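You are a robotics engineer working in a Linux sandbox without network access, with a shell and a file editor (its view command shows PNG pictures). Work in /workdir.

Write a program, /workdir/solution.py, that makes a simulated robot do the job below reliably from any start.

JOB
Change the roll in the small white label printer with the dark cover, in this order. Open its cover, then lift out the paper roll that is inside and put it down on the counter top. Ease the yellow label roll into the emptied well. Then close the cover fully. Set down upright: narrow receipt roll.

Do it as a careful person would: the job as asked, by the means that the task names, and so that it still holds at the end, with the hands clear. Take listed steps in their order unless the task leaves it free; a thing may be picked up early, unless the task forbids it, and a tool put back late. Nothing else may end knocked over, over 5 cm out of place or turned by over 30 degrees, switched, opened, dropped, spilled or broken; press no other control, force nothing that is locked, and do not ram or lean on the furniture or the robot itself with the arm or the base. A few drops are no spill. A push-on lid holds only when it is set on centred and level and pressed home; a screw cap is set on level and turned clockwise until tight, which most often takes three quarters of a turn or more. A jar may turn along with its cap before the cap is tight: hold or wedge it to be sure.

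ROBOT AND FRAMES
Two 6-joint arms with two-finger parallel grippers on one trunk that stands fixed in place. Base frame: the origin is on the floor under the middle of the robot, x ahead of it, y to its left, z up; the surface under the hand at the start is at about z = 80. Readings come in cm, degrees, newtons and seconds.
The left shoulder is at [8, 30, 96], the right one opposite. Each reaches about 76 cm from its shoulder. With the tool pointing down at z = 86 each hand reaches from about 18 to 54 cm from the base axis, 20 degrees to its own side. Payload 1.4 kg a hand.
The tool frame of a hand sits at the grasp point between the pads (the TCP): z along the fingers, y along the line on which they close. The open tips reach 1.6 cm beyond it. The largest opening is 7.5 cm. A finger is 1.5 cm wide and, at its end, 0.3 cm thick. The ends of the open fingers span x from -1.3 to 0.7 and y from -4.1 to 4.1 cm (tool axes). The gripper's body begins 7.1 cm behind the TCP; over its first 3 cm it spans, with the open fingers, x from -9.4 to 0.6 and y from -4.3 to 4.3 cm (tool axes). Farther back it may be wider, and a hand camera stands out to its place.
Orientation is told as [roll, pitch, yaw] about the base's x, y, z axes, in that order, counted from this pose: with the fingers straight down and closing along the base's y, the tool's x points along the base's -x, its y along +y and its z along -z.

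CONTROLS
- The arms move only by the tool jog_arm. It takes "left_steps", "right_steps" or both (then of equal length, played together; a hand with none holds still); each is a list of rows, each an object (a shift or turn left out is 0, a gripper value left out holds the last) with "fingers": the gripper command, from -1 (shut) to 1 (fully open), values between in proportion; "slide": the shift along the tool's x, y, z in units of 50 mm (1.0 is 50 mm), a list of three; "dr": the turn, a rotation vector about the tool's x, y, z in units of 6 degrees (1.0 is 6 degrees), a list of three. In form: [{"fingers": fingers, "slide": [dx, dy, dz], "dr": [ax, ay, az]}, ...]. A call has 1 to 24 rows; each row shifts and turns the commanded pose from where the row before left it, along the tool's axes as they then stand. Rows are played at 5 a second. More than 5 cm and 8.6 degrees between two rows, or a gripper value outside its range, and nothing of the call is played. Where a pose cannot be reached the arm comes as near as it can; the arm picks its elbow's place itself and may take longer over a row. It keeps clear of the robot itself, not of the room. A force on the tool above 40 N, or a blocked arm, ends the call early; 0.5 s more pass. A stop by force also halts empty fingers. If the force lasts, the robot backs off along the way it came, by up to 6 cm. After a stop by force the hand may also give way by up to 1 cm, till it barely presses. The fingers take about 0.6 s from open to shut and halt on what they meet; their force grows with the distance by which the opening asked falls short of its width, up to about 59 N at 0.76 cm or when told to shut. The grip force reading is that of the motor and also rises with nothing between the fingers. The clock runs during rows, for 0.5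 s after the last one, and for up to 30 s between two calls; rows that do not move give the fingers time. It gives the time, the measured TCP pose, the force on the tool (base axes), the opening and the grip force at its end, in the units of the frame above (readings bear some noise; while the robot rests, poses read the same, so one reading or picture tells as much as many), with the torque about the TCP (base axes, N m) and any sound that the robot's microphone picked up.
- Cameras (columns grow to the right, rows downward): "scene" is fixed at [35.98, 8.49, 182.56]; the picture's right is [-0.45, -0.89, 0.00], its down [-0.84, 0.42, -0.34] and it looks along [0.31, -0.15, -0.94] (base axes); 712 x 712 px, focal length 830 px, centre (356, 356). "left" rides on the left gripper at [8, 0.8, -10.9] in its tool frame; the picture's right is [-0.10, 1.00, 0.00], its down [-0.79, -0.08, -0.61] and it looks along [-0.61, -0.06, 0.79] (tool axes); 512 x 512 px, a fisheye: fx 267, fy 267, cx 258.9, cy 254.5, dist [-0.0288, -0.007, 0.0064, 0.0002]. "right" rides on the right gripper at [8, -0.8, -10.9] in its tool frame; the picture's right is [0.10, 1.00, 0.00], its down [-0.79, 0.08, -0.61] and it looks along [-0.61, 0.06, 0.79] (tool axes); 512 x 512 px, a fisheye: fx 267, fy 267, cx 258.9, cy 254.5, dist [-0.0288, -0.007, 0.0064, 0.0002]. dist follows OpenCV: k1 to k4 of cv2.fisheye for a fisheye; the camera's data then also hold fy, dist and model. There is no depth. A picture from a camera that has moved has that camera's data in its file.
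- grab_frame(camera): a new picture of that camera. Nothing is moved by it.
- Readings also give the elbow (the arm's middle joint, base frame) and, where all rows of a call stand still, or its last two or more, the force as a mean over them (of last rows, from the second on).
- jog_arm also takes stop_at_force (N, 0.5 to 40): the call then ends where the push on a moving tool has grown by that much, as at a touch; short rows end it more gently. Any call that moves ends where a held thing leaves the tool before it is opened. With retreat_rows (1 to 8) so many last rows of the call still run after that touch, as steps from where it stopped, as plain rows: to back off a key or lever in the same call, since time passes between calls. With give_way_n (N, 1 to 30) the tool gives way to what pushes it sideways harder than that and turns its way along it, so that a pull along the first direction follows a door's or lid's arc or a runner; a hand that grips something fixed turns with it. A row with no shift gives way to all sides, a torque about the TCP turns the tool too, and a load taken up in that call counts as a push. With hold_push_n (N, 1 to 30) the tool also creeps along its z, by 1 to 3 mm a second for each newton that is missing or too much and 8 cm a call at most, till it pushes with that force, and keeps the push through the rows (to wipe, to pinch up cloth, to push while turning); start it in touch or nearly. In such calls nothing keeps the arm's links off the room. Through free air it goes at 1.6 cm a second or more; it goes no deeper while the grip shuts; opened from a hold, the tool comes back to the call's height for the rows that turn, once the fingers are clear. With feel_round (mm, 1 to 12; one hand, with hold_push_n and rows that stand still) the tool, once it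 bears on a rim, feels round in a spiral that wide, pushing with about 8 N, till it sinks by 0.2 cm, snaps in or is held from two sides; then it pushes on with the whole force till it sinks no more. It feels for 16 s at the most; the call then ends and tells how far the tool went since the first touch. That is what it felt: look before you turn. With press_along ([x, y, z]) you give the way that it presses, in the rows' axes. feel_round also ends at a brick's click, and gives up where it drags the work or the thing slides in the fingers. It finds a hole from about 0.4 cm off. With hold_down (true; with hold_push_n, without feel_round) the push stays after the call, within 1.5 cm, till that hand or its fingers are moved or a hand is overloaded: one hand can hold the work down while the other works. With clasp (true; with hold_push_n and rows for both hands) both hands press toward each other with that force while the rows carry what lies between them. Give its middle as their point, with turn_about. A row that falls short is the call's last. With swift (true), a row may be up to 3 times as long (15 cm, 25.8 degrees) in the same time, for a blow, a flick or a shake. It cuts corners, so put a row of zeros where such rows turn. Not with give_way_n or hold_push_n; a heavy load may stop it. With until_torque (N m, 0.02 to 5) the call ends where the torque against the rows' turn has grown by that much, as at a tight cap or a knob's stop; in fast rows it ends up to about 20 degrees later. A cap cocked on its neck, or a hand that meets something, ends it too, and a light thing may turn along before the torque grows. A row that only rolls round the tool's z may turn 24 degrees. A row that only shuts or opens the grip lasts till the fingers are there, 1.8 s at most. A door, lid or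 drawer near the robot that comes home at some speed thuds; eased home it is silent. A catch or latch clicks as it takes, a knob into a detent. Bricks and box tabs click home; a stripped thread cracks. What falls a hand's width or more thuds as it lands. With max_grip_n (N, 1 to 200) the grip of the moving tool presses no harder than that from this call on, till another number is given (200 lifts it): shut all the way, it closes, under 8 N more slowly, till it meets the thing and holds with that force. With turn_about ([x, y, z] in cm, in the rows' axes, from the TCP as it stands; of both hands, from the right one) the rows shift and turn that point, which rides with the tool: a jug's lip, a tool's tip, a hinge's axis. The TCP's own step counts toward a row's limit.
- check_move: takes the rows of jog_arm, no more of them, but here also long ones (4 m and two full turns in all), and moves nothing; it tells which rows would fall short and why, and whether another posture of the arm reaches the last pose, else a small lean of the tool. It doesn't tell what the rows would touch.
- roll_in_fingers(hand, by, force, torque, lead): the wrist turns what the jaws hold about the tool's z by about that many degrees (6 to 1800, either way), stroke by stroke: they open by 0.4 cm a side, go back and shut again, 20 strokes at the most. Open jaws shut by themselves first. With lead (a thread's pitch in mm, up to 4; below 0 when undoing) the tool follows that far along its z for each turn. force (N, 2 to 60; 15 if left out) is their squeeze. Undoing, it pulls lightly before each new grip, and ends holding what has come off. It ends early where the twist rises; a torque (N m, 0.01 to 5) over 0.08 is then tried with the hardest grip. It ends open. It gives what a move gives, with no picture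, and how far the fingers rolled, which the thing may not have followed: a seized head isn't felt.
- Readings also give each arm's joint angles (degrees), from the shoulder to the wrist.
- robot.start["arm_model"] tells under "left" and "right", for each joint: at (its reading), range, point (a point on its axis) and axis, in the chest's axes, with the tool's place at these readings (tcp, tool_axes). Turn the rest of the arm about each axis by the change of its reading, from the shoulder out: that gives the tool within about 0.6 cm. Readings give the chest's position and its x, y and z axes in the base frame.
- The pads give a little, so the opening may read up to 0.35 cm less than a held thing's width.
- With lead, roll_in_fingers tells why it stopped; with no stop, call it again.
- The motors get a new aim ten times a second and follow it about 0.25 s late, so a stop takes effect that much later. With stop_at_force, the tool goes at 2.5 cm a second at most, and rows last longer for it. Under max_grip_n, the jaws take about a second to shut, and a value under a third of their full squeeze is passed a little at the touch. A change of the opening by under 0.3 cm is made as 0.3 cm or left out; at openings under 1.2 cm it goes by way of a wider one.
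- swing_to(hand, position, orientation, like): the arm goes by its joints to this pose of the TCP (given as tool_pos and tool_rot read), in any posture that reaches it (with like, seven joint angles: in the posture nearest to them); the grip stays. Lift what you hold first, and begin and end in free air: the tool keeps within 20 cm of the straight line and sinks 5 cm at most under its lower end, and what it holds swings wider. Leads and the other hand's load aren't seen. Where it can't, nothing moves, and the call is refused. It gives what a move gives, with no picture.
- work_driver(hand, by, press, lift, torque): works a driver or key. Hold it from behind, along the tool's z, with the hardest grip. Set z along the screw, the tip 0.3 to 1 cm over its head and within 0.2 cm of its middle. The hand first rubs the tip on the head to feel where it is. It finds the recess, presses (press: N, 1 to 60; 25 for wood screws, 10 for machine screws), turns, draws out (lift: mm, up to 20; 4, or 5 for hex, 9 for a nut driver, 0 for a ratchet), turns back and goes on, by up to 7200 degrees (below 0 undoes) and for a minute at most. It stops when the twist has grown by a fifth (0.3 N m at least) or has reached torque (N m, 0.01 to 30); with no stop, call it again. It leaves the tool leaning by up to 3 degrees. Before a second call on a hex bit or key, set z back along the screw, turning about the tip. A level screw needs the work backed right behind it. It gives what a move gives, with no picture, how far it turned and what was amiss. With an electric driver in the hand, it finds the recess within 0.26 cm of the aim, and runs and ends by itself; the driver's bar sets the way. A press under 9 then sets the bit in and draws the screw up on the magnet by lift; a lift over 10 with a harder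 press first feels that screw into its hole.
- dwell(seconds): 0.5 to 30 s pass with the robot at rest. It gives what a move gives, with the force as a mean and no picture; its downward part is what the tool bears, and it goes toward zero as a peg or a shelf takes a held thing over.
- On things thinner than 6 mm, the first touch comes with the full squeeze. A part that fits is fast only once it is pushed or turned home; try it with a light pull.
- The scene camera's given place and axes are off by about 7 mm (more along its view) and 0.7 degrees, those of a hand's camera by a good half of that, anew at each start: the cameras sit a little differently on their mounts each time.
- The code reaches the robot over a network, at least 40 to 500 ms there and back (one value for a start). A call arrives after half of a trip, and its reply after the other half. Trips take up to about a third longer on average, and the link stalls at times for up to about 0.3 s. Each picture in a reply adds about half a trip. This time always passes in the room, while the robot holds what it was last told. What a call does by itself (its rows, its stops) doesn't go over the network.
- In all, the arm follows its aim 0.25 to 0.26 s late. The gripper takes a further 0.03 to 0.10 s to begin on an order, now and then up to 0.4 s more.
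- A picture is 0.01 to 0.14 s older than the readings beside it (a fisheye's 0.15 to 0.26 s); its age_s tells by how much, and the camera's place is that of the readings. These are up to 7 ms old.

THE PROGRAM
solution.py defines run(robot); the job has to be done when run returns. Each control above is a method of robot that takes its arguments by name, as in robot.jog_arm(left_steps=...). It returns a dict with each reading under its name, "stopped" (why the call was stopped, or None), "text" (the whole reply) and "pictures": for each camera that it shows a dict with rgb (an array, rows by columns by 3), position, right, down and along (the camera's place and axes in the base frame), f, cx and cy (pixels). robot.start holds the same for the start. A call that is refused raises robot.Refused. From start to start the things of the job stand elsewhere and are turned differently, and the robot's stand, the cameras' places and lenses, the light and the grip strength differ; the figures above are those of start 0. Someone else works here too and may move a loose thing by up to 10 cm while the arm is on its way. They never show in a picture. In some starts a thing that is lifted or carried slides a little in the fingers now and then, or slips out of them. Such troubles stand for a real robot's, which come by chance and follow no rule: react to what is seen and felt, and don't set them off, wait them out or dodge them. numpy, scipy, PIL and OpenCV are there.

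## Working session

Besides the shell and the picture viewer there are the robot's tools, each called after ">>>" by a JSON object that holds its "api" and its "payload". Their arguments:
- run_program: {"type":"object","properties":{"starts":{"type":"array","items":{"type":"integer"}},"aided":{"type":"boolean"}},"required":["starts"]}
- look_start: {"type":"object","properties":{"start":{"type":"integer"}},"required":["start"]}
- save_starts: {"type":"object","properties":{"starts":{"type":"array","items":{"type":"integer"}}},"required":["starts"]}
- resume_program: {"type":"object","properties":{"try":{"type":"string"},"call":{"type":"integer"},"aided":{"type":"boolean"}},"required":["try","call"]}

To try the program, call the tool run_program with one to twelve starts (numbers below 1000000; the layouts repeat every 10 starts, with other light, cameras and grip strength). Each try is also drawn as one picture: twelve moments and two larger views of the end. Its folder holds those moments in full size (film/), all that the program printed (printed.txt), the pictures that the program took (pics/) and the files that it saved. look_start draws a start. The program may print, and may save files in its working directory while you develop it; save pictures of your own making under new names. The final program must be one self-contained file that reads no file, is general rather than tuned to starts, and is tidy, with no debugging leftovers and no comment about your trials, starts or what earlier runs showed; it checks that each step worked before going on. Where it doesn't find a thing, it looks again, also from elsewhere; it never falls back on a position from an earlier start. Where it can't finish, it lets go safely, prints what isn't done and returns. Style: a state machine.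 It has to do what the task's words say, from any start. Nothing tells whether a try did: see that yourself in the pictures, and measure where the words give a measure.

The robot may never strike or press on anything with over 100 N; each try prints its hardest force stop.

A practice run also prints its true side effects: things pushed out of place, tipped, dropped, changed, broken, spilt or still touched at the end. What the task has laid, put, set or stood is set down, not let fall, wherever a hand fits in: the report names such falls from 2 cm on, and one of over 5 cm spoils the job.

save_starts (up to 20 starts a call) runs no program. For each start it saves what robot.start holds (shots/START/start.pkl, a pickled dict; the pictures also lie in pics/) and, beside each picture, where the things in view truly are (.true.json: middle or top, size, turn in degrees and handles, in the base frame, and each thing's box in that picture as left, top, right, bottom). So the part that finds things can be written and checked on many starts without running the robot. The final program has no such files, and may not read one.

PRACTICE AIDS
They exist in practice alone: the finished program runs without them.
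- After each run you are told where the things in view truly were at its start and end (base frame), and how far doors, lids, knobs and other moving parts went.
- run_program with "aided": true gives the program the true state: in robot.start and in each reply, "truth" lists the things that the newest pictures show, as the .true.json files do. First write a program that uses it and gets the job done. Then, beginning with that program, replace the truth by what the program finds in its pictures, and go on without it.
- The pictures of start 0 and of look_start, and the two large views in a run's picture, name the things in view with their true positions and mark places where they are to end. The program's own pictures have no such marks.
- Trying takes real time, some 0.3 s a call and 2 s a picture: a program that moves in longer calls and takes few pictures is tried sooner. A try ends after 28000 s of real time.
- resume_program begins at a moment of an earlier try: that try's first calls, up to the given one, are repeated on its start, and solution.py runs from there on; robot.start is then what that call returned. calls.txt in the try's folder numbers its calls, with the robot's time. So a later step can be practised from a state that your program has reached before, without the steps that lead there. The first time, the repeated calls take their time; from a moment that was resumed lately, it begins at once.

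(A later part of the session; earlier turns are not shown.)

```bash
cd /workdir; ls; ls dev runs; wc -l dev/*.py; cat dev/base.py
```

```text
dev
pics
runs
shots
solution.py
start0
tools_sum.py
dev:
base.py
cam.py
common.py
e1.py
e2.py
e3.py
fing.py
fit.py
kin.py
mont.py
mounts.pkl

runs:
002_start0
003_start0
004_start0
005_start1
005_start4
005_start5
   38 dev/base.py
   33 dev/cam.py
   13 dev/common.py
   14 dev/e1.py
   21 dev/e2.py
   13 dev/e3.py
   41 dev/fing.py
   26 dev/fit.py
   31 dev/kin.py
   12 dev/mont.py
  242 total
import numpy as np, cv2, pickle, time
from scipy.spatial.transform import Rotation as Rot
np.set_printoptions(precision=2,suppress=True,linewidth=200)
R0=np.diag([-1.,1,-1])
def pose(tilt,yaw=0,spin=0):
    return Rot.from_euler('z',yaw,degrees=True).as_matrix()@Rot.from_euler('y',-tilt,degrees=True).as_matrix()@R0@Rot.from_euler('z',spin,degrees=True).as_matrix()
def rd(r,h='right'):
    return np.array(r[h+'_tool_pos']),Rot.from_euler('xyz',r[h+'_tool_rot'],degrees=True).as_matrix()@R0
def rows_to(p,R,p1,R1,step=2.5,ang=6,fingers=None):
    rv=Rot.from_matrix(R.T@R1).as_rotvec()
    n=int(max(1,np.ceil(np.linalg.norm(p1-p)/step),np.ceil(np.degrees(np.linalg.norm(rv))/ang)))
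    out=[]
    for i in range(n):
        Ri=R@Rot.from_rotvec(rv*i/n).as_matrix()
        row={'slide':(Ri.T@(p1-p)/n/5).tolist(),'dr':(np.degrees(rv)/n/6).tolist()}
        if fingers is not None: row['fingers']=fingers
        out.append(row)
    return out
class A:
    def __init__(s,robot,h='right'):
        s.robot=robot; s.h=h; s.r=robot.start; s.p,s.R=rd(s.r,h); s.n=0
    def show(s,tag=''):
        p,R=rd(s.r,s.h); h=s.h
        lid=[t['now'] for t in s.r.get('truth',[]) if t['name']=='label printer lid']
        print(tag,'t',s.r['clock'],'cmd',s.p,'d',p-s.p,'drot',np.degrees(Rot.from_matrix(R@s.R.T).as_rotvec()),'F',s.r[h+'_wrist_force'],'w',s.r[h+'_gripper_width'],s.r[h+'_gripper_force'],'stop',s.r['stopped'],'lid',lid,[l for l in s.r['text'].split('\n') if not l.startswith(('left','right','chest','clock'))])
    def go(s,p,R=None,step=2.5,ang=6,fingers=None,tag='',**k):
        p=np.array(p,float); R=s.R if R is None else R
        rows=rows_to(s.p,s.R,p,R,step,ang,fingers)
        for i in range(0,len(rows),24):
            s.r=s.robot.jog_arm(**{s.h+'_steps':rows[i:i+24]},**k)
        s.p,s.R=p,R; s.show(tag); return s.r
    def snap(s,name=None,cam=None):
        r=s.robot.grab_frame(camera=cam or s.h)
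        print('   snap',cam or s.h,[(t['name'],t.get('now'),t['centre'],t.get('tilt')) for t in r.get('truth',[]) if t['name'] in('label printer lid','narrow receipt roll','yellow label roll')])
        return r
def lidpt(w,x,z,a):
    c,s=np.cos(np.radians(a)),np.sin(np.radians(a)); dx,dz=x-5.6,z-91.7
    return np.array([w[0]+5.6+c*dx+s*dz,w[1],91.7-s*dx+c*dz])
```

```bash
cd /workdir; cat dev/common.py dev/kin.py dev/cam.py dev/fit.py dev/fing.py dev/mont.py
```

```text
import numpy as np, pickle, json, cv2
from scipy.spatial.transform import Rotation as Rot
def load(s):
    st=pickle.load(open(f'/workdir/shots/{s}/start.pkl','rb'))
    tr={t['name']:t for t in json.load(open(f'/workdir/shots/{s}/pics/000_scene.true.json'))['things']}
    return st,tr
def ortho(p,z,cx,cy,half=14,res=0.04):
    n=int(2*half/res)
    g=(np.arange(n)-n/2+.5)*res
    X=cx-g[:,None]+0*g[None,:]; Y=cy-g[None,:]+0*g[:,None]
    P=np.stack([X,Y,np.full_like(X,z)],-1)-p['position']
    u=p['cx']+p['f']*(P@p['right'])/(P@p['along']); v=p['cy']+p['f']*(P@p['down'])/(P@p['along'])
    return cv2.remap(p['rgb'],u.astype('f4')-.5,v.astype('f4')-.5,cv2.INTER_CUBIC)
from common import *
from scipy.optimize import least_squares
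st,_=load(0)
M=st['arm_model']['right']
def fk(q,M=M,full=False):
    R=np.eye(3);t=np.zeros(3);pts=[]
    for a,a0,p,ax in zip(q,M['at'],M['point'],M['axis']):
        p=np.array(p);ax=np.array(ax)
        pts.append(R@p+t+[0,0,96])
        if not ax.any(): continue
        Ri=Rot.from_rotvec(ax/np.linalg.norm(ax)*np.radians(a-a0)).as_matrix()
        t=t+R@(p-Ri@p);R=R@Ri
    o=R@np.array(M['tcp'])+t+[0,0,96],R@np.array(M['tool_axes']).T
    return (*o,pts) if full else o
R0=np.diag([-1.,1,-1])
def pose(tilt,yaw=0,spin=0):
    return Rot.from_euler('z',yaw,degrees=True).as_matrix()@Rot.from_euler('y',-tilt,degrees=True).as_matrix()@R0@Rot.from_euler('z',spin,degrees=True).as_matrix()
def ik(p,R,M=M,q0=None):
    lo=np.array(M['range'])[:,0]-1e-6;hi=np.array(M['range'])[:,1]+1e-6
    def f(q):
        pp,RR=fk(q,M);return np.r_[pp-p,Rot.from_matrix(RR@R.T).as_rotvec()*20]
    r=least_squares(f,np.clip(q0 if q0 is not None else M['at'],lo+1e-7,hi-1e-7),bounds=(lo,hi))
    return r.x,np.linalg.norm(r.fun)
if __name__=='__main__':
    np.set_printoptions(precision=1,suppress=True)
    for p in [(72,-10.6,89),(67,-15.6,89),(62,-20.6,89),(33,-24,83),(28,-24,83),(38,-23,83),(43,-10,83),(78,-10.6,105),(73,-15.6,105)]:
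        for tilt in (20,30,40,45,50,60,75,90):
            for yaw in (0,15):
                q,e=ik(np.array(p),pose(tilt,yaw))
                print(p,tilt,yaw,q,round(e,2),end='   |   ')
            print()
import numpy as np, cv2, pickle, json, glob
from PIL import Image
from scipy.spatial.transform import Rotation as Rot
np.set_printoptions(precision=2,suppress=True,linewidth=200)
class Cam:
    def __init__(s,p):
        s.rgb=p['rgb']; s.t=np.array(p['position'],float)
        U,_,V=np.linalg.svd(np.array([p['right'],p['down'],p['along']],float).T); s.R=U@V
        s.f=np.array([p['f'],p.get('fy',p['f'])]); s.c=np.array([p['cx'],p['cy']]); s.k=np.array(p['dist']) if p.get('model')=='fisheye' else None
    def proj(s,P):
        Q=(np.asarray(P,float)-s.t)@s.R
        if s.k is None: return Q[...,:2]/Q[...,2:]*s.f+s.c
        r=np.hypot(Q[...,0],Q[...,1])+1e-9; th=np.arctan2(r,Q[...,2])
        td=th*(1+s.k[0]*th**2+s.k[1]*th**4+s.k[2]*th**6+s.k[3]*th**8)
        return Q[...,:2]*(td/r)[...,None]*s.f+s.c
    def ray(s,uv):
        m=(np.asarray(uv,float)-s.c)/s.f
        if s.k is None: d=np.concatenate([m,np.ones(m.shape[:-1]+(1,))],-1)
        else:
            td=np.linalg.norm(m,axis=-1)+1e-9; th=td.copy()
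            for _ in range(8): th=td/(1+s.k[0]*th**2+s.k[1]*th**4+s.k[2]*th**6+s.k[3]*th**8)
            d=np.concatenate([m*(np.sin(th)/td)[...,None],np.cos(th)[...,None]],-1)
        d=d@s.R.T; return d/np.linalg.norm(d,axis=-1,keepdims=True)
def loadpic(f):
    p=json.load(open(f.replace('.png','.json'))); p['rgb']=np.array(Image.open(f).convert('RGB')); return Cam(p)
def rect(x0,x1,y0,y1,z): 
    c=[(x0,y0,z),(x1,y0,z),(x1,y1,z),(x0,y1,z)]; return [(c[i],c[(i+1)%4]) for i in range(4)]
def draw(cam,segs,org=0,S=2,im=None,col=(255,0,0),gamma=.6):
    if im is None: im=cv2.resize((255*(cam.rgb/255.)**gamma).astype('u1'),None,fx=S,fy=S,interpolation=cv2.INTER_CUBIC)
    for a,b in segs:
        uv=cam.proj(np.linspace(a,b,20)+org)
        cv2.polylines(im,[np.round(((uv+.5)*S-.5)*16).astype('i4')],False,col,1,cv2.LINE_AA,4)
    return im
from cam import *
import copy
R0=np.diag([-1.,1,-1])
def rv(v): return Rot.from_rotvec(v).as_matrix()
def unit(v): return v/(np.linalg.norm(v,axis=-1,keepdims=True)+1e-12)
def grads(rgb,w=(.2,.3,.5),s=1.0):
    g=cv2.GaussianBlur(rgb.astype('f4')@np.array(w,'f4'),(0,0),s)
    return np.dstack([cv2.Sobel(g,cv2.CV_32F,1,0)/8,cv2.Sobel(g,cv2.CV_32F,0,1)/8,g])
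def normals(cam,P,T,O):
    uv=cam.proj(P); t=unit(cam.proj(P+.01*T)-uv); n=np.stack([-t[:,1],t[:,0]],1)
    return uv,n*np.sign(((cam.proj(P+.01*O)-uv)*n).sum(1))[:,None]
def measure(G,uv,n,S,thr=2.0):
    s=np.arange(-S-.5,S+.51,.5); Q=(uv[:,None]+s[None,:,None]*n[:,None]).astype('f4')
    t=np.stack([-n[:,1],n[:,0]],1)[:,None].astype('f4')
    V=sum(cv2.remap(G,Q+k*t,None,cv2.INTER_CUBIC) for k in(-1,0,1))/3
    g=(V[...,:2]*n[:,None]).sum(-1); a=np.abs((V[...,:2]*t).sum(-1))
    c=g[:,1:-1]; pk=(c>=g[:,:-2])&(c>g[:,2:])&(c>thr)&(c>1.5*a[:,1:-1])
    sc=np.where(pk,np.sqrt(np.abs(c))*np.exp(-.5*(s[1:-1]/S)**2),0); k=sc.argmax(1); i=np.arange(len(k))
    l,m,r=g[i,k],g[i,k+1],g[i,k+2]
    off=s[k+1]+.25*(l-r)/np.minimum(l-2*m+r,-1e-6)
    return np.where(sc[i,k]>0,off,0),sc[i,k]>0
def seg(a,b,o,n):
    a,b=np.array(a,float),np.array(b,float); u=((np.arange(n)+.5)/n)[:,None]
    return np.stack([a+u*(b-a),np.tile(unit(b-a),(n,1)),np.tile(np.array(o,float),(n,1))],1)
def moved(cam,x,about):
    c=copy.copy(cam); R=rv(x[3:6]); c.R=R@cam.R; c.t=about+R@(cam.t-about)+x[:3]; return c
from fit import *
from scipy.optimize import least_squares
from scipy.sparse import lil_matrix
RC=np.array([[0.097,0.995,0],[-0.787,0.077,-0.612],[-0.609,0.06,0.79]]).T
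U,_,V=np.linalg.svd(RC);RC=U@V
names=dict(y0=.27,y1=.72,y2=1.0,y3=2.2,xs=.7,xa=-.9,xm=-2.5,xb=-4.8,yi=0.07)
def model(v,w):
    p=dict(zip(names,v)); E=[]
    for s in(-1,1):
        Y=lambda y:s*(w/2+y)
        a=np.array([.7,Y(p['y0']),1.55]);k=np.array([.7,Y(p['y1']),-1.]);k2=np.array([.7,Y(p['y2']),-1.8]);sh=np.array([p['xs'],Y(p['y3']),-4.8])
        f=np.array([p['xa'],Y(p['yi']),1.2]);m=np.array([p['xm'],Y(p['yi']),-1.]);b=np.array([p['xb'],Y(p['yi']),-4.])
        E+=[seg(a+.1*(k-a),k,(0,s,0),10),seg(k2,sh,(0,s,0),14),seg(f,m,(0,-s,0),8),seg(m,m+.6*(b-m),(0,-s,0),8),
            seg((.7,Y(.13),1.55),(.7,Y(.17),1.55),(.6,0,.8),3)]
    return np.concatenate(E)
pics=[]
for s in range(40):
    st=pickle.load(open(f'../shots/{s}/start.pkl','rb')); pics.append((s,Cam(st['pictures']['right']),st['right_gripper_width']))
for s in(1,4,5):
    L=pickle.load(open(f'../runs/005_start{s}/log.pkl','rb'))
    for k in(0,1,2,4,5,6): pics.append((s,Cam(L[k][1]['pictures']['right']),L[k][0]['right_gripper_width']))
for _,c,_ in pics: c.t=np.array([8,-.8,-10.9]);c.R=RC; c.G=grads(c.rgb,(.4,.4,.2))
v=np.array(list(names.values()));X=pickle.load(open('mounts.pkl','rb'));sig=np.array([.4,.23,.4]+[np.radians(.25)]*3)
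for it,S in enumerate((4,2.5,2,2)):
    obs=[]
    for s,c,w in pics:
        E=model(v,w);uv,n=normals(moved(c,X[s],c.t),E[:,0],E[:,1],E[:,2]);o,ok=measure(c.G,uv,n,S);obs.append((uv+o[:,None]*n,n,ok))
    def res(z):
        vv=z[:len(v)];XX=z[len(v):].reshape(40,6);out=[]
        for (s,c,w),(q,n,ok) in zip(pics,obs): out.append(((moved(c,XX[s],c.t).proj(model(vv,w)[:,0])-q)*n).sum(1)*ok)
        return np.concatenate(out+[(XX/sig).ravel()*.5,(vv-list(names.values()))/.5])
    m=len(obs[0][2]);sp=lil_matrix((m*len(pics)+240+len(v),len(v)+240));sp[:,:len(v)]=1
    for i,(s,_,_) in enumerate(pics): sp[i*m:(i+1)*m,len(v)+6*s:len(v)+6*s+6]=1
    for j in range(240): sp[m*len(pics)+j,len(v)+j]=1
    r=least_squares(res,np.r_[v,X.ravel()],jac_sparsity=sp,loss='soft_l1',f_scale=max(.4,S/5),x_scale=np.r_[np.full(len(v),.2),np.tile(sig,40)],max_nfev=15)
    v=r.x[:len(v)];X=r.x[len(v):].reshape(40,6)
    print(S,np.median(np.abs(r.fun[r.fun!=0])),dict(zip(names,v.round(2).tolist())))
print(X[:,:3].mean(0),X[:,:3].std(0),np.degrees(X[:,3:].mean(0)),np.degrees(X[:,3:].std(0)))
print(np.c_[X[:,:3],np.degrees(X[:,3:])][:8])
print(np.mean(r.fun[:m*len(pics)].reshape(-1,m),0).round(1))
pickle.dump(X,open('mounts.pkl','wb'))
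import sys,glob
from PIL import Image,ImageDraw
d=sorted(glob.glob('/workdir/runs/'+sys.argv[1]+'*'))[0]; pat=sys.argv[2]; S=int(sys.argv[3]) if len(sys.argv)>3 else 512
fs=[f for f in sorted(glob.glob(f'{d}/pics/*{pat}*.png')) if '/000_' not in f]
if len(sys.argv)>4: fs=eval('fs['+sys.argv[4]+']')
nc=min(len(fs),max(1,2048//S)); nr=-(-len(fs)//nc)
im=Image.new('RGB',(S*nc,S*nr))
for i,f in enumerate(fs):
    p=Image.open(f).convert('RGB').resize((S,S),Image.LANCZOS).point(lambda v:255*(v/255)**.7)
    if 'scene' not in f: p=p.rotate(180)
    ImageDraw.Draw(p).text((4,4),f.split('/')[-1],fill=(255,255,0)); im.paste(p,(S*(i%nc),S*(i//nc)))
im.save('/tmp/a.png')
```

```bash
cd /workdir; cat dev/e2.py dev/e3.py; cat shots/0/pics/000_scene.true.json | head -100
```

```text
def run(robot):
    a=A(robot); b=A(robot,'left')
    T={t['name']:t for t in robot.start['truth']}
    w=np.array(T['label printer']['centre'])+[0,4.4,0]
    b.go(b.p+[0,0,8]); b.go([48,20,104],pose(50,-20)); b.go([w[0]-9,w[1]+17,101],pose(60,-65))
    a.go(a.p+[0,0,10])
    R=pose(82,0,90)
    off=-(1.6*R[:,2])+[0,0,0.0]
    a.go(lidpt(w,-12,92.3,0)+off,R,fingers=-1); a.snap(); a.snap(cam='left')
    a.go(lidpt(w,-6.2,92.3,0)+off,R,step=1); a.snap(); a.snap(cam='left')
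    p0=a.p.copy()
    for wd in (1.3,1.7,2.1,2.5,3.0,3.5,4.5):
        a.go(p0+[0,0,max(0,wd-1)/2],fingers=wd/3.75-1,tag='w%.1f'%wd)
        if wd in (1.7,3.0,4.5): a.snap(); a.snap(cam='left')
    a.go(p0+[0,0,2.],fingers=-1); a.snap(); a.snap(cam='left')
    for ang in (15,22,30,40,50,60,70,75,79,82):
        r=a.go(lidpt(w,-6.6,93.4,ang)+off,R,step=0.7,tag=str(ang))
        if ang in (30,60,82): a.snap(); a.snap(cam='left')
        if [t['now'] for t in r['truth'] if t['name']=='label printer lid'][0]<2: return
    a.go(a.p+[-10,0,0]); a.snap(); a.snap(cam='left')
    a.go([w[0]-8,w[1],106],pose(50),fingers=1); a.snap(); a.snap(cam='scene')
def run(robot):
    a=A(robot)
    T={t['name']:t for t in robot.start['truth']}
    w=np.array(T['label printer']['centre'])+[0,4.45,0]; w[2]=91
    log=[]
    def snap():
        r=robot.grab_frame(camera='right'); log.append(({k:v for k,v in a.r.items() if k!='pictures'},r))
    a.go(a.p+[0,0,8]); a.go([40,-25,104],pose(45))
    for f in (1,0.45,-0.2,-1,1):
        a.go(a.p,fingers=f); a.go(a.p); snap()
    for d,t,y,s in [((-16,0,14),45,0,0),((-12,-4,16),45,5,0),((-14,-10,12),50,25,0),((-18,8,12),50,-15,0),((-20,0,6),55,0,0),((-14,0,4),65,0,0),((-16,0,3),80,0,90),((-14,0,10),70,0,90),((-10,-4,15),62,10,60),((-8,0,18),55,0,0)]:
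        a.go(w+d,pose(t,y,s)); snap()
    pickle.dump(log,open('log.pkl','wb'))
{"time_s": 0.0, "things": [{"name": "label printer lid", "centre": [65.6, -15.6, 92.2], "handles": [[60.3, -15.6, 94.1]], "moves": "turns", "axis": [0.0, 1.0, 0.0], "pivot": [72.6, -15.5, 91.7], "now": -0.0, "shut_open": [0.0, 79.0], "box": [359, 266, 483, 382]}, {"name": "narrow receipt roll", "centre": [67.0, -15.6, 88.2], "size": [4.4, 4.4, 4.5], "yaw": 90.0, "tilt": 0, "foot_top_z": [86.0, 90.5]}, {"name": "sales counter top", "top": [59.5, 25.0, 80.0], "size": [266.0, 62.0], "yaw": -90.0}, {"name": "yellow label roll", "centre": [38.4, -23.1, 82.2], "size": [4.4, 4.4, 4.5], "yaw": -30.0, "tilt": 0, "foot_top_z": [80.0, 84.5], "box": [562, 500, 608, 543]}, {"name": "label printer well", "top": [67.0, -15.6, 86.0], "size": [8.7, 8.7], "yaw": -90.0}, {"name": "bundle of void invoices", "centre": [38.5, 37.0, 80.3], "size": [14.8, 21.0, 0.7], "yaw": -90.0, "tilt": 0, "foot_top_z": [80.0, 80.7]}, {"name": "label printer print key", "centre": [60.8, -26.4, 91.7], "handles": [[60.8, -26.4, 92.0]], "moves": "slides", "axis": [0.0, 0.0, -1.0], "now": -0.0, "shut_open": [0.0, 0.4], "box": [510, 314, 543, 339]}, {"name": "label printer", "centre": [67.0, -20.0, 85.5], "size": [22.0, 18.0, 11.0], "yaw": -90.0, "tilt": 0, "foot_top_z": [80.0, 91.0], "box": [339, 217, 568, 436]}, {"name": "fresh ribbon cassette", "centre": [35.5, -59.0, 81.4], "size": [20.0, 3.6, 2.8], "yaw": -90.0, "tilt": 0, "foot_top_z": [80.0, 82.8]}, {"name": "label printer power switch", "centre": [72.5, -27.9, 91.5], "handles": [[71.2, -27.9, 91.9]], "moves": "turns", "axis": [0.0, -1.0, 0.0], "pivot": [72.5, -27.9, 91.4], "now": -7.0, "shut_open": [-7.0, 7.0], "box": [472, 229, 503, 259]}, {"name": "banknote counter start key",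 "centre": [64.3, 52.6, 95.7], "handles": [[64.3, 52.6, 96.0]], "moves": "slides", "axis": [0.0, 0.0, -1.0], "now": -0.0, "shut_open": [0.0, 0.4]}, {"name": "wad of banknotes", "centre": [37.5, 63.0, 80.5], "size": [15.5, 7.7, 1.1], "yaw": -90.0, "tilt": 0, "foot_top_z": [80.0, 81.1]}, {"name": "uv note checker power switch", "centre": [74.7, 28.0, 94.5], "handles": [[73.4, 28.0, 94.9]], "moves": "turns", "axis": [0.0, -1.0, 0.0], "pivot": [74.7, 28.0, 94.4], "now": -7.0, "shut_open": [-7.0, 7.0], "box": [28, 402, 57, 438]}, {"name": "uv note checker", "centre": [71.8, 35.0, 87.0], "size": [20.0, 13.5, 14.0], "yaw": -90.0, "tilt": 0, "foot_top_z": [80.0, 94.0], "box": [0, 385, 132, 573]}, {"name": "receipt printer lid", "centre": [71.1, 11.9, 90.2], "handles": [[65.7, 11.9, 92.1]], "moves": "turns", "axis": [0.0, 1.0, 0.0], "pivot": [78.0, 11.9, 89.7], "now": -0.0, "shut_open": [0.0, 79.0], "box": [132, 330, 254, 452]}, {"name": "dot matrix invoice printer lid", "centre": [70.8, -52.8, 95.0], "handles": [[65.5, -52.8, 97.1]], "moves": "turns", "axis": [0.0, 1.0, 0.0], "pivot": [76.3, -52.8, 94.7], "now": -0.0, "shut_open": [0.0, 79.0], "box": [558, 94, 712, 230]}]}
```

View /workdir/start0/pics/000_scene.png

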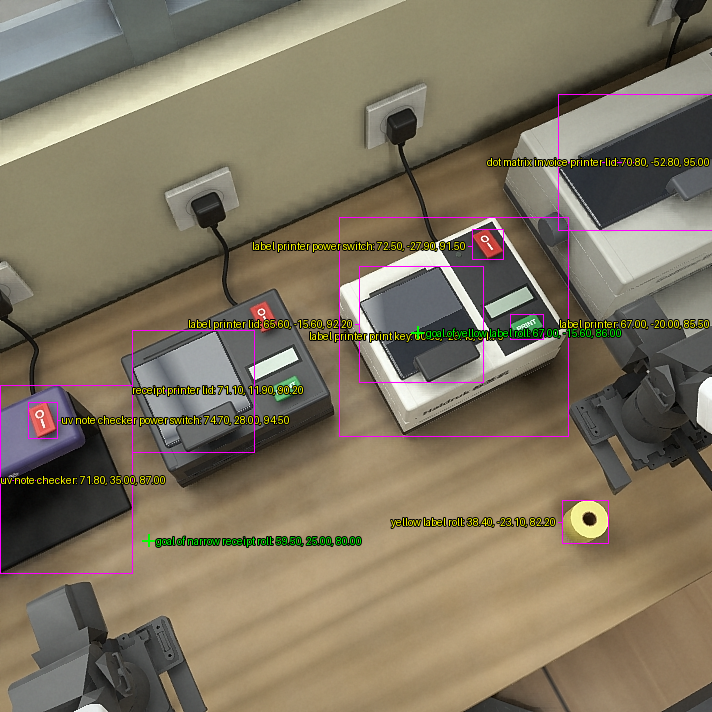

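```bash
cd /workdir; python dev/mont.py 005_start1 right 512 '5:13'; cp /tmp/a.png /tmp/b.png; ls runs/004_start0 runs/004_start0/pics | head -80
```

```text
runs/004_start0:
calls.txt
film
film.png
pics
printed.txt
solution.py

runs/004_start0/pics:
000_left.json
000_left.png
000_right.json
000_right.png
000_scene.json
000_scene.png
008_right.json
008_right.png
009_left.json
009_left.png
011_right.json
011_right.png
012_left.json
012_left.png
016_right.json
016_right.png
017_left.json
017_left.png
022_right.json
022_right.png
023_left.json
023_left.png
027_right.json
027_right.png
028_left.json
028_left.png
030_right.json
030_right.png
031_left.json
031_left.png
036_right.json
036_right.png
037_left.json
037_left.png
042_right.json
042_right.png
043_left.json
043_left.png
049_right.json
049_right.png
050_left.json
050_left.png
053_right.json
053_right.png
054_left.json
054_left.png
057_right.json
057_right.png
058_scene.json
058_scene.png
```

View /tmp/b.png

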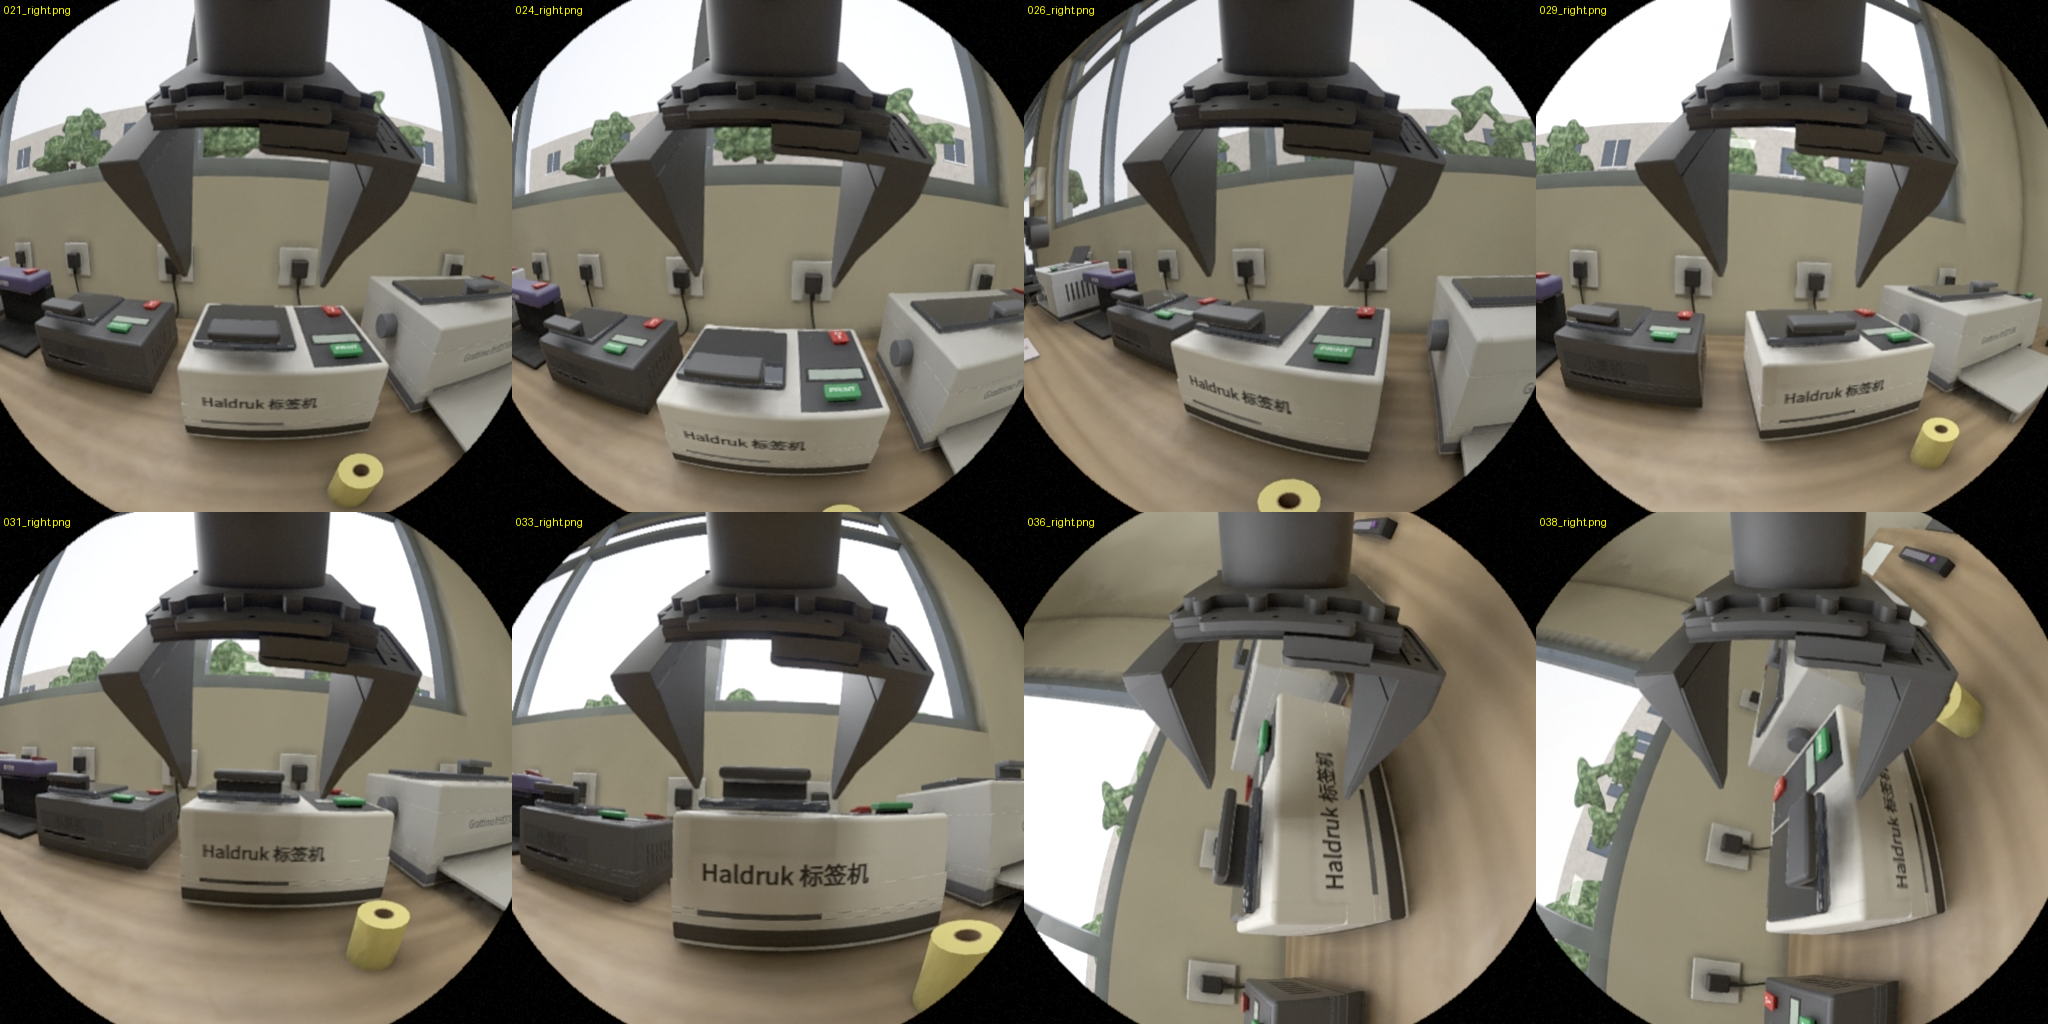

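```bash
cd /workdir; python dev/mont.py 004_start0 '' 410 ; cat runs/004_start0/printed.txt | cut -c1-260 | head -70
```

```text
 t 1.6 cmd [39.78 29.72 96.57] d [ 0.03  0.   -0.37] drot [ 0.01  0.8  -0.  ] F [-5.6, -0.9, -3.5] w 7.49 0.1 stop None lid [-0.0] []
 t 4.3 cmd [ 48.  20. 104.] d [ 0.13  0.47 -0.24] drot [0.2  0.56 0.6 ] F [2.3, -0.9, 0.0] w 7.49 0.1 stop None lid [-0.0] []
 t 7.0 cmd [ 58.    1.4 101. ] d [0.2  0.4  0.23] drot [-0.21 -0.26  0.76] F [-9.1, 3.8, -2.4] w 7.49 0.1 stop None lid [-0.0] []
 t 8.8 cmd [ 39.81 -30.31  98.47] d [ 0.08  0.08 -0.77] drot [-0.   1.   0.1] F [-1.1, -0.3, -1.7] w 7.49 0.1 stop None lid [-0.0] []
 t 13.7 cmd [ 53.42 -15.6   92.52] d [-0.31 -0.32 -0.07] drot [-0.7  0.6  0.3] F [-1.7, -2.0, 2.0] w 0.0 45.5 stop None lid [-0.0] []
   snap right [('label printer lid', -0.0, [65.6, -15.6, 92.2], None), ('narrow receipt roll', None, [67.0, -15.6, 88.2], 0), ('yellow label roll', None, [38.4, -23.1, 82.2], 0)]
   snap left [('label printer lid', -0.0, [65.6, -15.6, 92.2], None), ('narrow receipt roll', None, [67.0, -15.6, 88.2], 0), ('yellow label roll', None, [38.4, -23.1, 82.2], 0)]
 t 17.1 cmd [ 59.22 -15.6   92.52] d [-0.21 -0.05  0.51] drot [-0.1 -0.7  0. ] F [-2.9, 0.3, 2.0] w 0.0 45.3 stop None lid [-0.0] []
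   snap right [('label printer lid', -0.0, [65.6, -15.6, 92.2], None), ('narrow receipt roll', None, [67.0, -15.6, 88.2], 0), ('yellow label roll', None, [38.4, -23.1, 82.2], 0)]
   snap left [('label printer lid', -0.0, [65.6, -15.6, 92.2], None), ('narrow receipt roll', None, [67.0, -15.6, 88.2], 0), ('yellow label roll', None, [38.4, -23.1, 82.2], 0)]
w1.3 t 19.5 cmd [ 59.22 -15.6   92.67] d [-0.22 -0.01  0.24] drot [-0.3 -0.4  0. ] F [-4.6, -0.4, 0.6] w 1.26 0.1 stop None lid [0.0] []
w1.7 t 21.1 cmd [ 59.22 -15.6   92.87] d [-0.2   0.01  0.25] drot [-0.3 -0.8  0. ] F [-2.6, -0.7, 0.8] w 1.68 0.0 stop None lid [3.0] []
   snap right [('label printer lid', 3.0, [65.6, -15.6, 92.6], None), ('narrow receipt roll', None, [67.0, -15.6, 88.2], 0), ('yellow label roll', None, [38.4, -23.1, 82.2], 0)]
   snap left [('label printer lid', 3.0, [65.6, -15.6, 92.6], None), ('narrow receipt roll', None, [67.0, -15.6, 88.2], 0), ('yellow label roll', None, [38.4, -23.1, 82.2], 0)]
w2.1 t 24.1 cmd [ 59.22 -15.6   93.07] d [-0.17 -0.02  0.26] drot [-0.  -1.1 -0.1] F [-1.8, 0.4, 0.1] w 2.03 0.0 stop None lid [3.4] []
w2.5 t 25.3 cmd [ 59.22 -15.6   93.27] d [-0.13  0.    0.31] drot [-0.  -1.3 -0.1] F [-1.4, 0.5, -2.7] w 2.52 0.1 stop None lid [5.4] []
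w3.0 t 26.9 cmd [ 59.22 -15.6   93.52] d [-0.12  0.03  0.31] drot [-0.  -1.4 -0.1] F [-1.6, 0.6, -1.0] w 2.97 0.1 stop None lid [7.4] []
   snap right [('label printer lid', 7.4, [65.7, -15.6, 93.1], None), ('narrow receipt roll', None, [67.0, -15.6, 88.2], 0), ('yellow label roll', None, [38.4, -23.1, 82.2], 0)]
   snap left [('label printer lid', 7.4, [65.7, -15.6, 93.1], None), ('narrow receipt roll', None, [67.0, -15.6, 88.2], 0), ('yellow label roll', None, [38.4, -23.1, 82.2], 0)]
w3.5 t 29.4 cmd [ 59.22 -15.6   93.77] d [-0.11 -0.07  0.28] drot [-0.  -1.4 -0.2] F [0.8, 0.1, -3.7] w 3.46 0.0 stop None lid [9.4] []
w4.5 t 31.0 cmd [ 59.22 -15.6   94.27] d [ 0.   -0.05  0.27] drot [ 0.1 -1.6 -0.3] F [-2.3, -0.4, -1.6] w 4.44 0.0 stop None lid [13.6] []
   snap right [('label printer lid', 13.6, [65.9, -15.6, 93.9], None), ('narrow receipt roll', None, [67.0, -15.6, 88.2], 0), ('yellow label roll', None, [38.4, -23.1, 82.2], 0)]
   snap left [('label printer lid', 13.6, [65.9, -15.6, 93.9], None), ('narrow receipt roll', None, [67.0, -15.6, 88.2], 0), ('yellow label roll', None, [38.4, -23.1, 82.2], 0)]
 t 34.0 cmd [ 59.22 -15.6   94.52] d [-0.07  0.03 -0.63] drot [-0.4  0.5 -0.1] F [0.5, -0.4, -1.7] w 0.0 43.9 stop None lid [13.6] []
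   snap right [('label printer lid', 13.6, [65.9, -15.6, 93.8], None), ('narrow receipt roll', None, [67.0, -15.6, 88.2], 0), ('yellow label roll', None, [38.4, -23.1, 82.2], 0)]
   snap left [('label printer lid', 13.6, [65.9, -15.6, 93.8], None), ('narrow receipt roll', None, [67.0, -15.6, 88.2], 0), ('yellow label roll', None, [38.4, -23.1, 82.2], 0)]
15 t 37.0 cmd [ 59.67 -15.6   96.72] d [-0.16  0.   -0.92] drot [-0.5  0.9 -0.1] F [2.9, 1.6, -4.2] w 0.0 44.3 stop None lid [13.6] []
22 t 38.6 cmd [ 60.34 -15.6   98.07] d [-0.29  0.06 -1.27] drot [-0.6   1.4  -0.11] F [-0.3, 0.8, -3.3] w 0.0 44.2 stop None lid [13.6] []
30 t 40.1 cmd [ 61.3  -15.6   99.49] d [-0.84  0.19 -2.64] drot [-1.22  3.99  0.56] F [-8.1, -1.3, -3.0] w 0.0 44.4 stop None lid [13.9] []
   snap right [('label printer lid', 13.9, [66.2, -15.4, 93.9], None), ('narrow receipt roll', None, [67.2, -15.4, 88.2], 0), ('yellow label roll', None, [38.4, -23.1, 82.2], 0)]
   snap left [('label printer lid', 14.0, [66.2, -15.4, 93.9], None), ('narrow receipt roll', None, [67.2, -15.4, 88.2], 0), ('yellow label roll', None, [38.4, -23.1, 82.2], 0)]
40 t 43.2 cmd [ 62.76 -15.6  101.07] d [-1.19  0.62 -3.29] drot [-1.46  5.38  1.33] F [-9.7, -1.0, -1.0] w 0.0 44.0 stop None lid [17.7] []
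50 t 44.9 cmd [ 64.48 -15.6  102.36] d [-0.87  0.51 -1.41] drot [-0.72  2.79  0.98] F [-10.5, -1.0, -0.9] w 0.0 43.7 stop None lid [37.0] []
60 t 46.7 cmd [ 66.39 -15.6  103.34] d [-0.52  0.41 -0.7 ] drot [-0.41  1.5   0.69] F [-11.6, -1.3, -0.4] w 0.0 44.0 stop None lid [51.6] []
   snap right [('label printer lid', 52.2, [69.6, -15.2, 97.5], None), ('narrow receipt roll', None, [67.9, -15.1, 88.2], 0), ('yellow label roll', None, [38.4, -23.1, 82.2], 0)]
   snap left [('label printer lid', 52.2, [69.6, -15.2, 97.5], None), ('narrow receipt roll', None, [67.9, -15.1, 88.2], 0), ('yellow label roll', None, [38.4, -23.1, 82.2], 0)]
70 t 49.9 cmd [ 68.44 -15.6  103.97] d [-0.39  0.32 -0.36] drot [-0.3  1.1  0.4] F [-9.6, -1.2, 1.0] w 0.0 44.1 stop None lid [63.6] []
75 t 51.2 cmd [ 69.5  -15.6  104.15] d [-0.24  0.26 -0.22] drot [-0.2  0.8  0.2] F [-11.6, -1.9, -0.6] w 0.0 44.7 stop None lid [69.9] []
79 t 52.5 cmd [ 70.36 -15.6  104.22] d [-0.26  0.22 -0.14] drot [-0.2  0.7  0.1] F [-8.5, -1.1, -0.9] w 0.0 44.4 stop None lid [74.3] []
82 t 53.7 cmd [ 71.   -15.6  104.24] d [-0.23  0.19 -0.09] drot [-0.1  0.6 -0. ] F [-9.2, -1.2, -0.1] w 0.0 43.7 stop None lid [77.6] []
   snap right [('label printer lid', 77.6, [72.4, -15.4, 98.6], None), ('narrow receipt roll', None, [67.9, -15.1, 88.2], 0), ('yellow label roll', None, [38.4, -23.1, 82.2], 0)]
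   snap left [('label printer lid', 77.6, [72.4, -15.4, 98.6], None), ('narrow receipt roll', None, [67.9, -15.1, 88.2], 0), ('yellow label roll', None, [38.4, -23.1, 82.2], 0)]
 t 56.7 cmd [ 61.   -15.6  104.24] d [ 0.21 -0.05 -0.49] drot [-0.4  0.9  0.1] F [6.1, 0.6, -1.0] w 0.0 44.2 stop None lid [77.4] []
   snap right [('label printer lid', 77.4, [72.4, -15.4, 98.6], None), ('narrow receipt roll', None, [67.9, -15.1, 88.2], 0), ('yellow label roll', None, [38.4, -23.1, 82.2], 0)]
   snap left [('label printer lid', 77.4, [72.4, -15.4, 98.6], None), ('narrow receipt roll', None, [67.9, -15.1, 88.2], 0), ('yellow label roll', None, [38.4, -23.1, 82.2], 0)]
 t 62.2 cmd [ 59.  -15.6 106. ] d [ 0.   -0.08  0.35] drot [ 0.7  -0.41 -0.05] F [-8.0, -3.7, -5.6] w 7.49 0.0 stop None lid [77.4] []
   snap right [('label printer lid', 77.4, [72.4, -15.4, 98.6], None), ('narrow receipt roll', None, [67.9, -15.1, 88.2], 0), ('yellow label roll', None, [38.4, -23.1, 82.2], 0)]
   snap scene [('label printer lid', 77.4, [72.4, -15.4, 98.6], None), ('narrow receipt roll', None, [67.9, -15.1, 88.2], 0), ('yellow label roll', None, [38.4, -23.1, 82.2], 0)]
```

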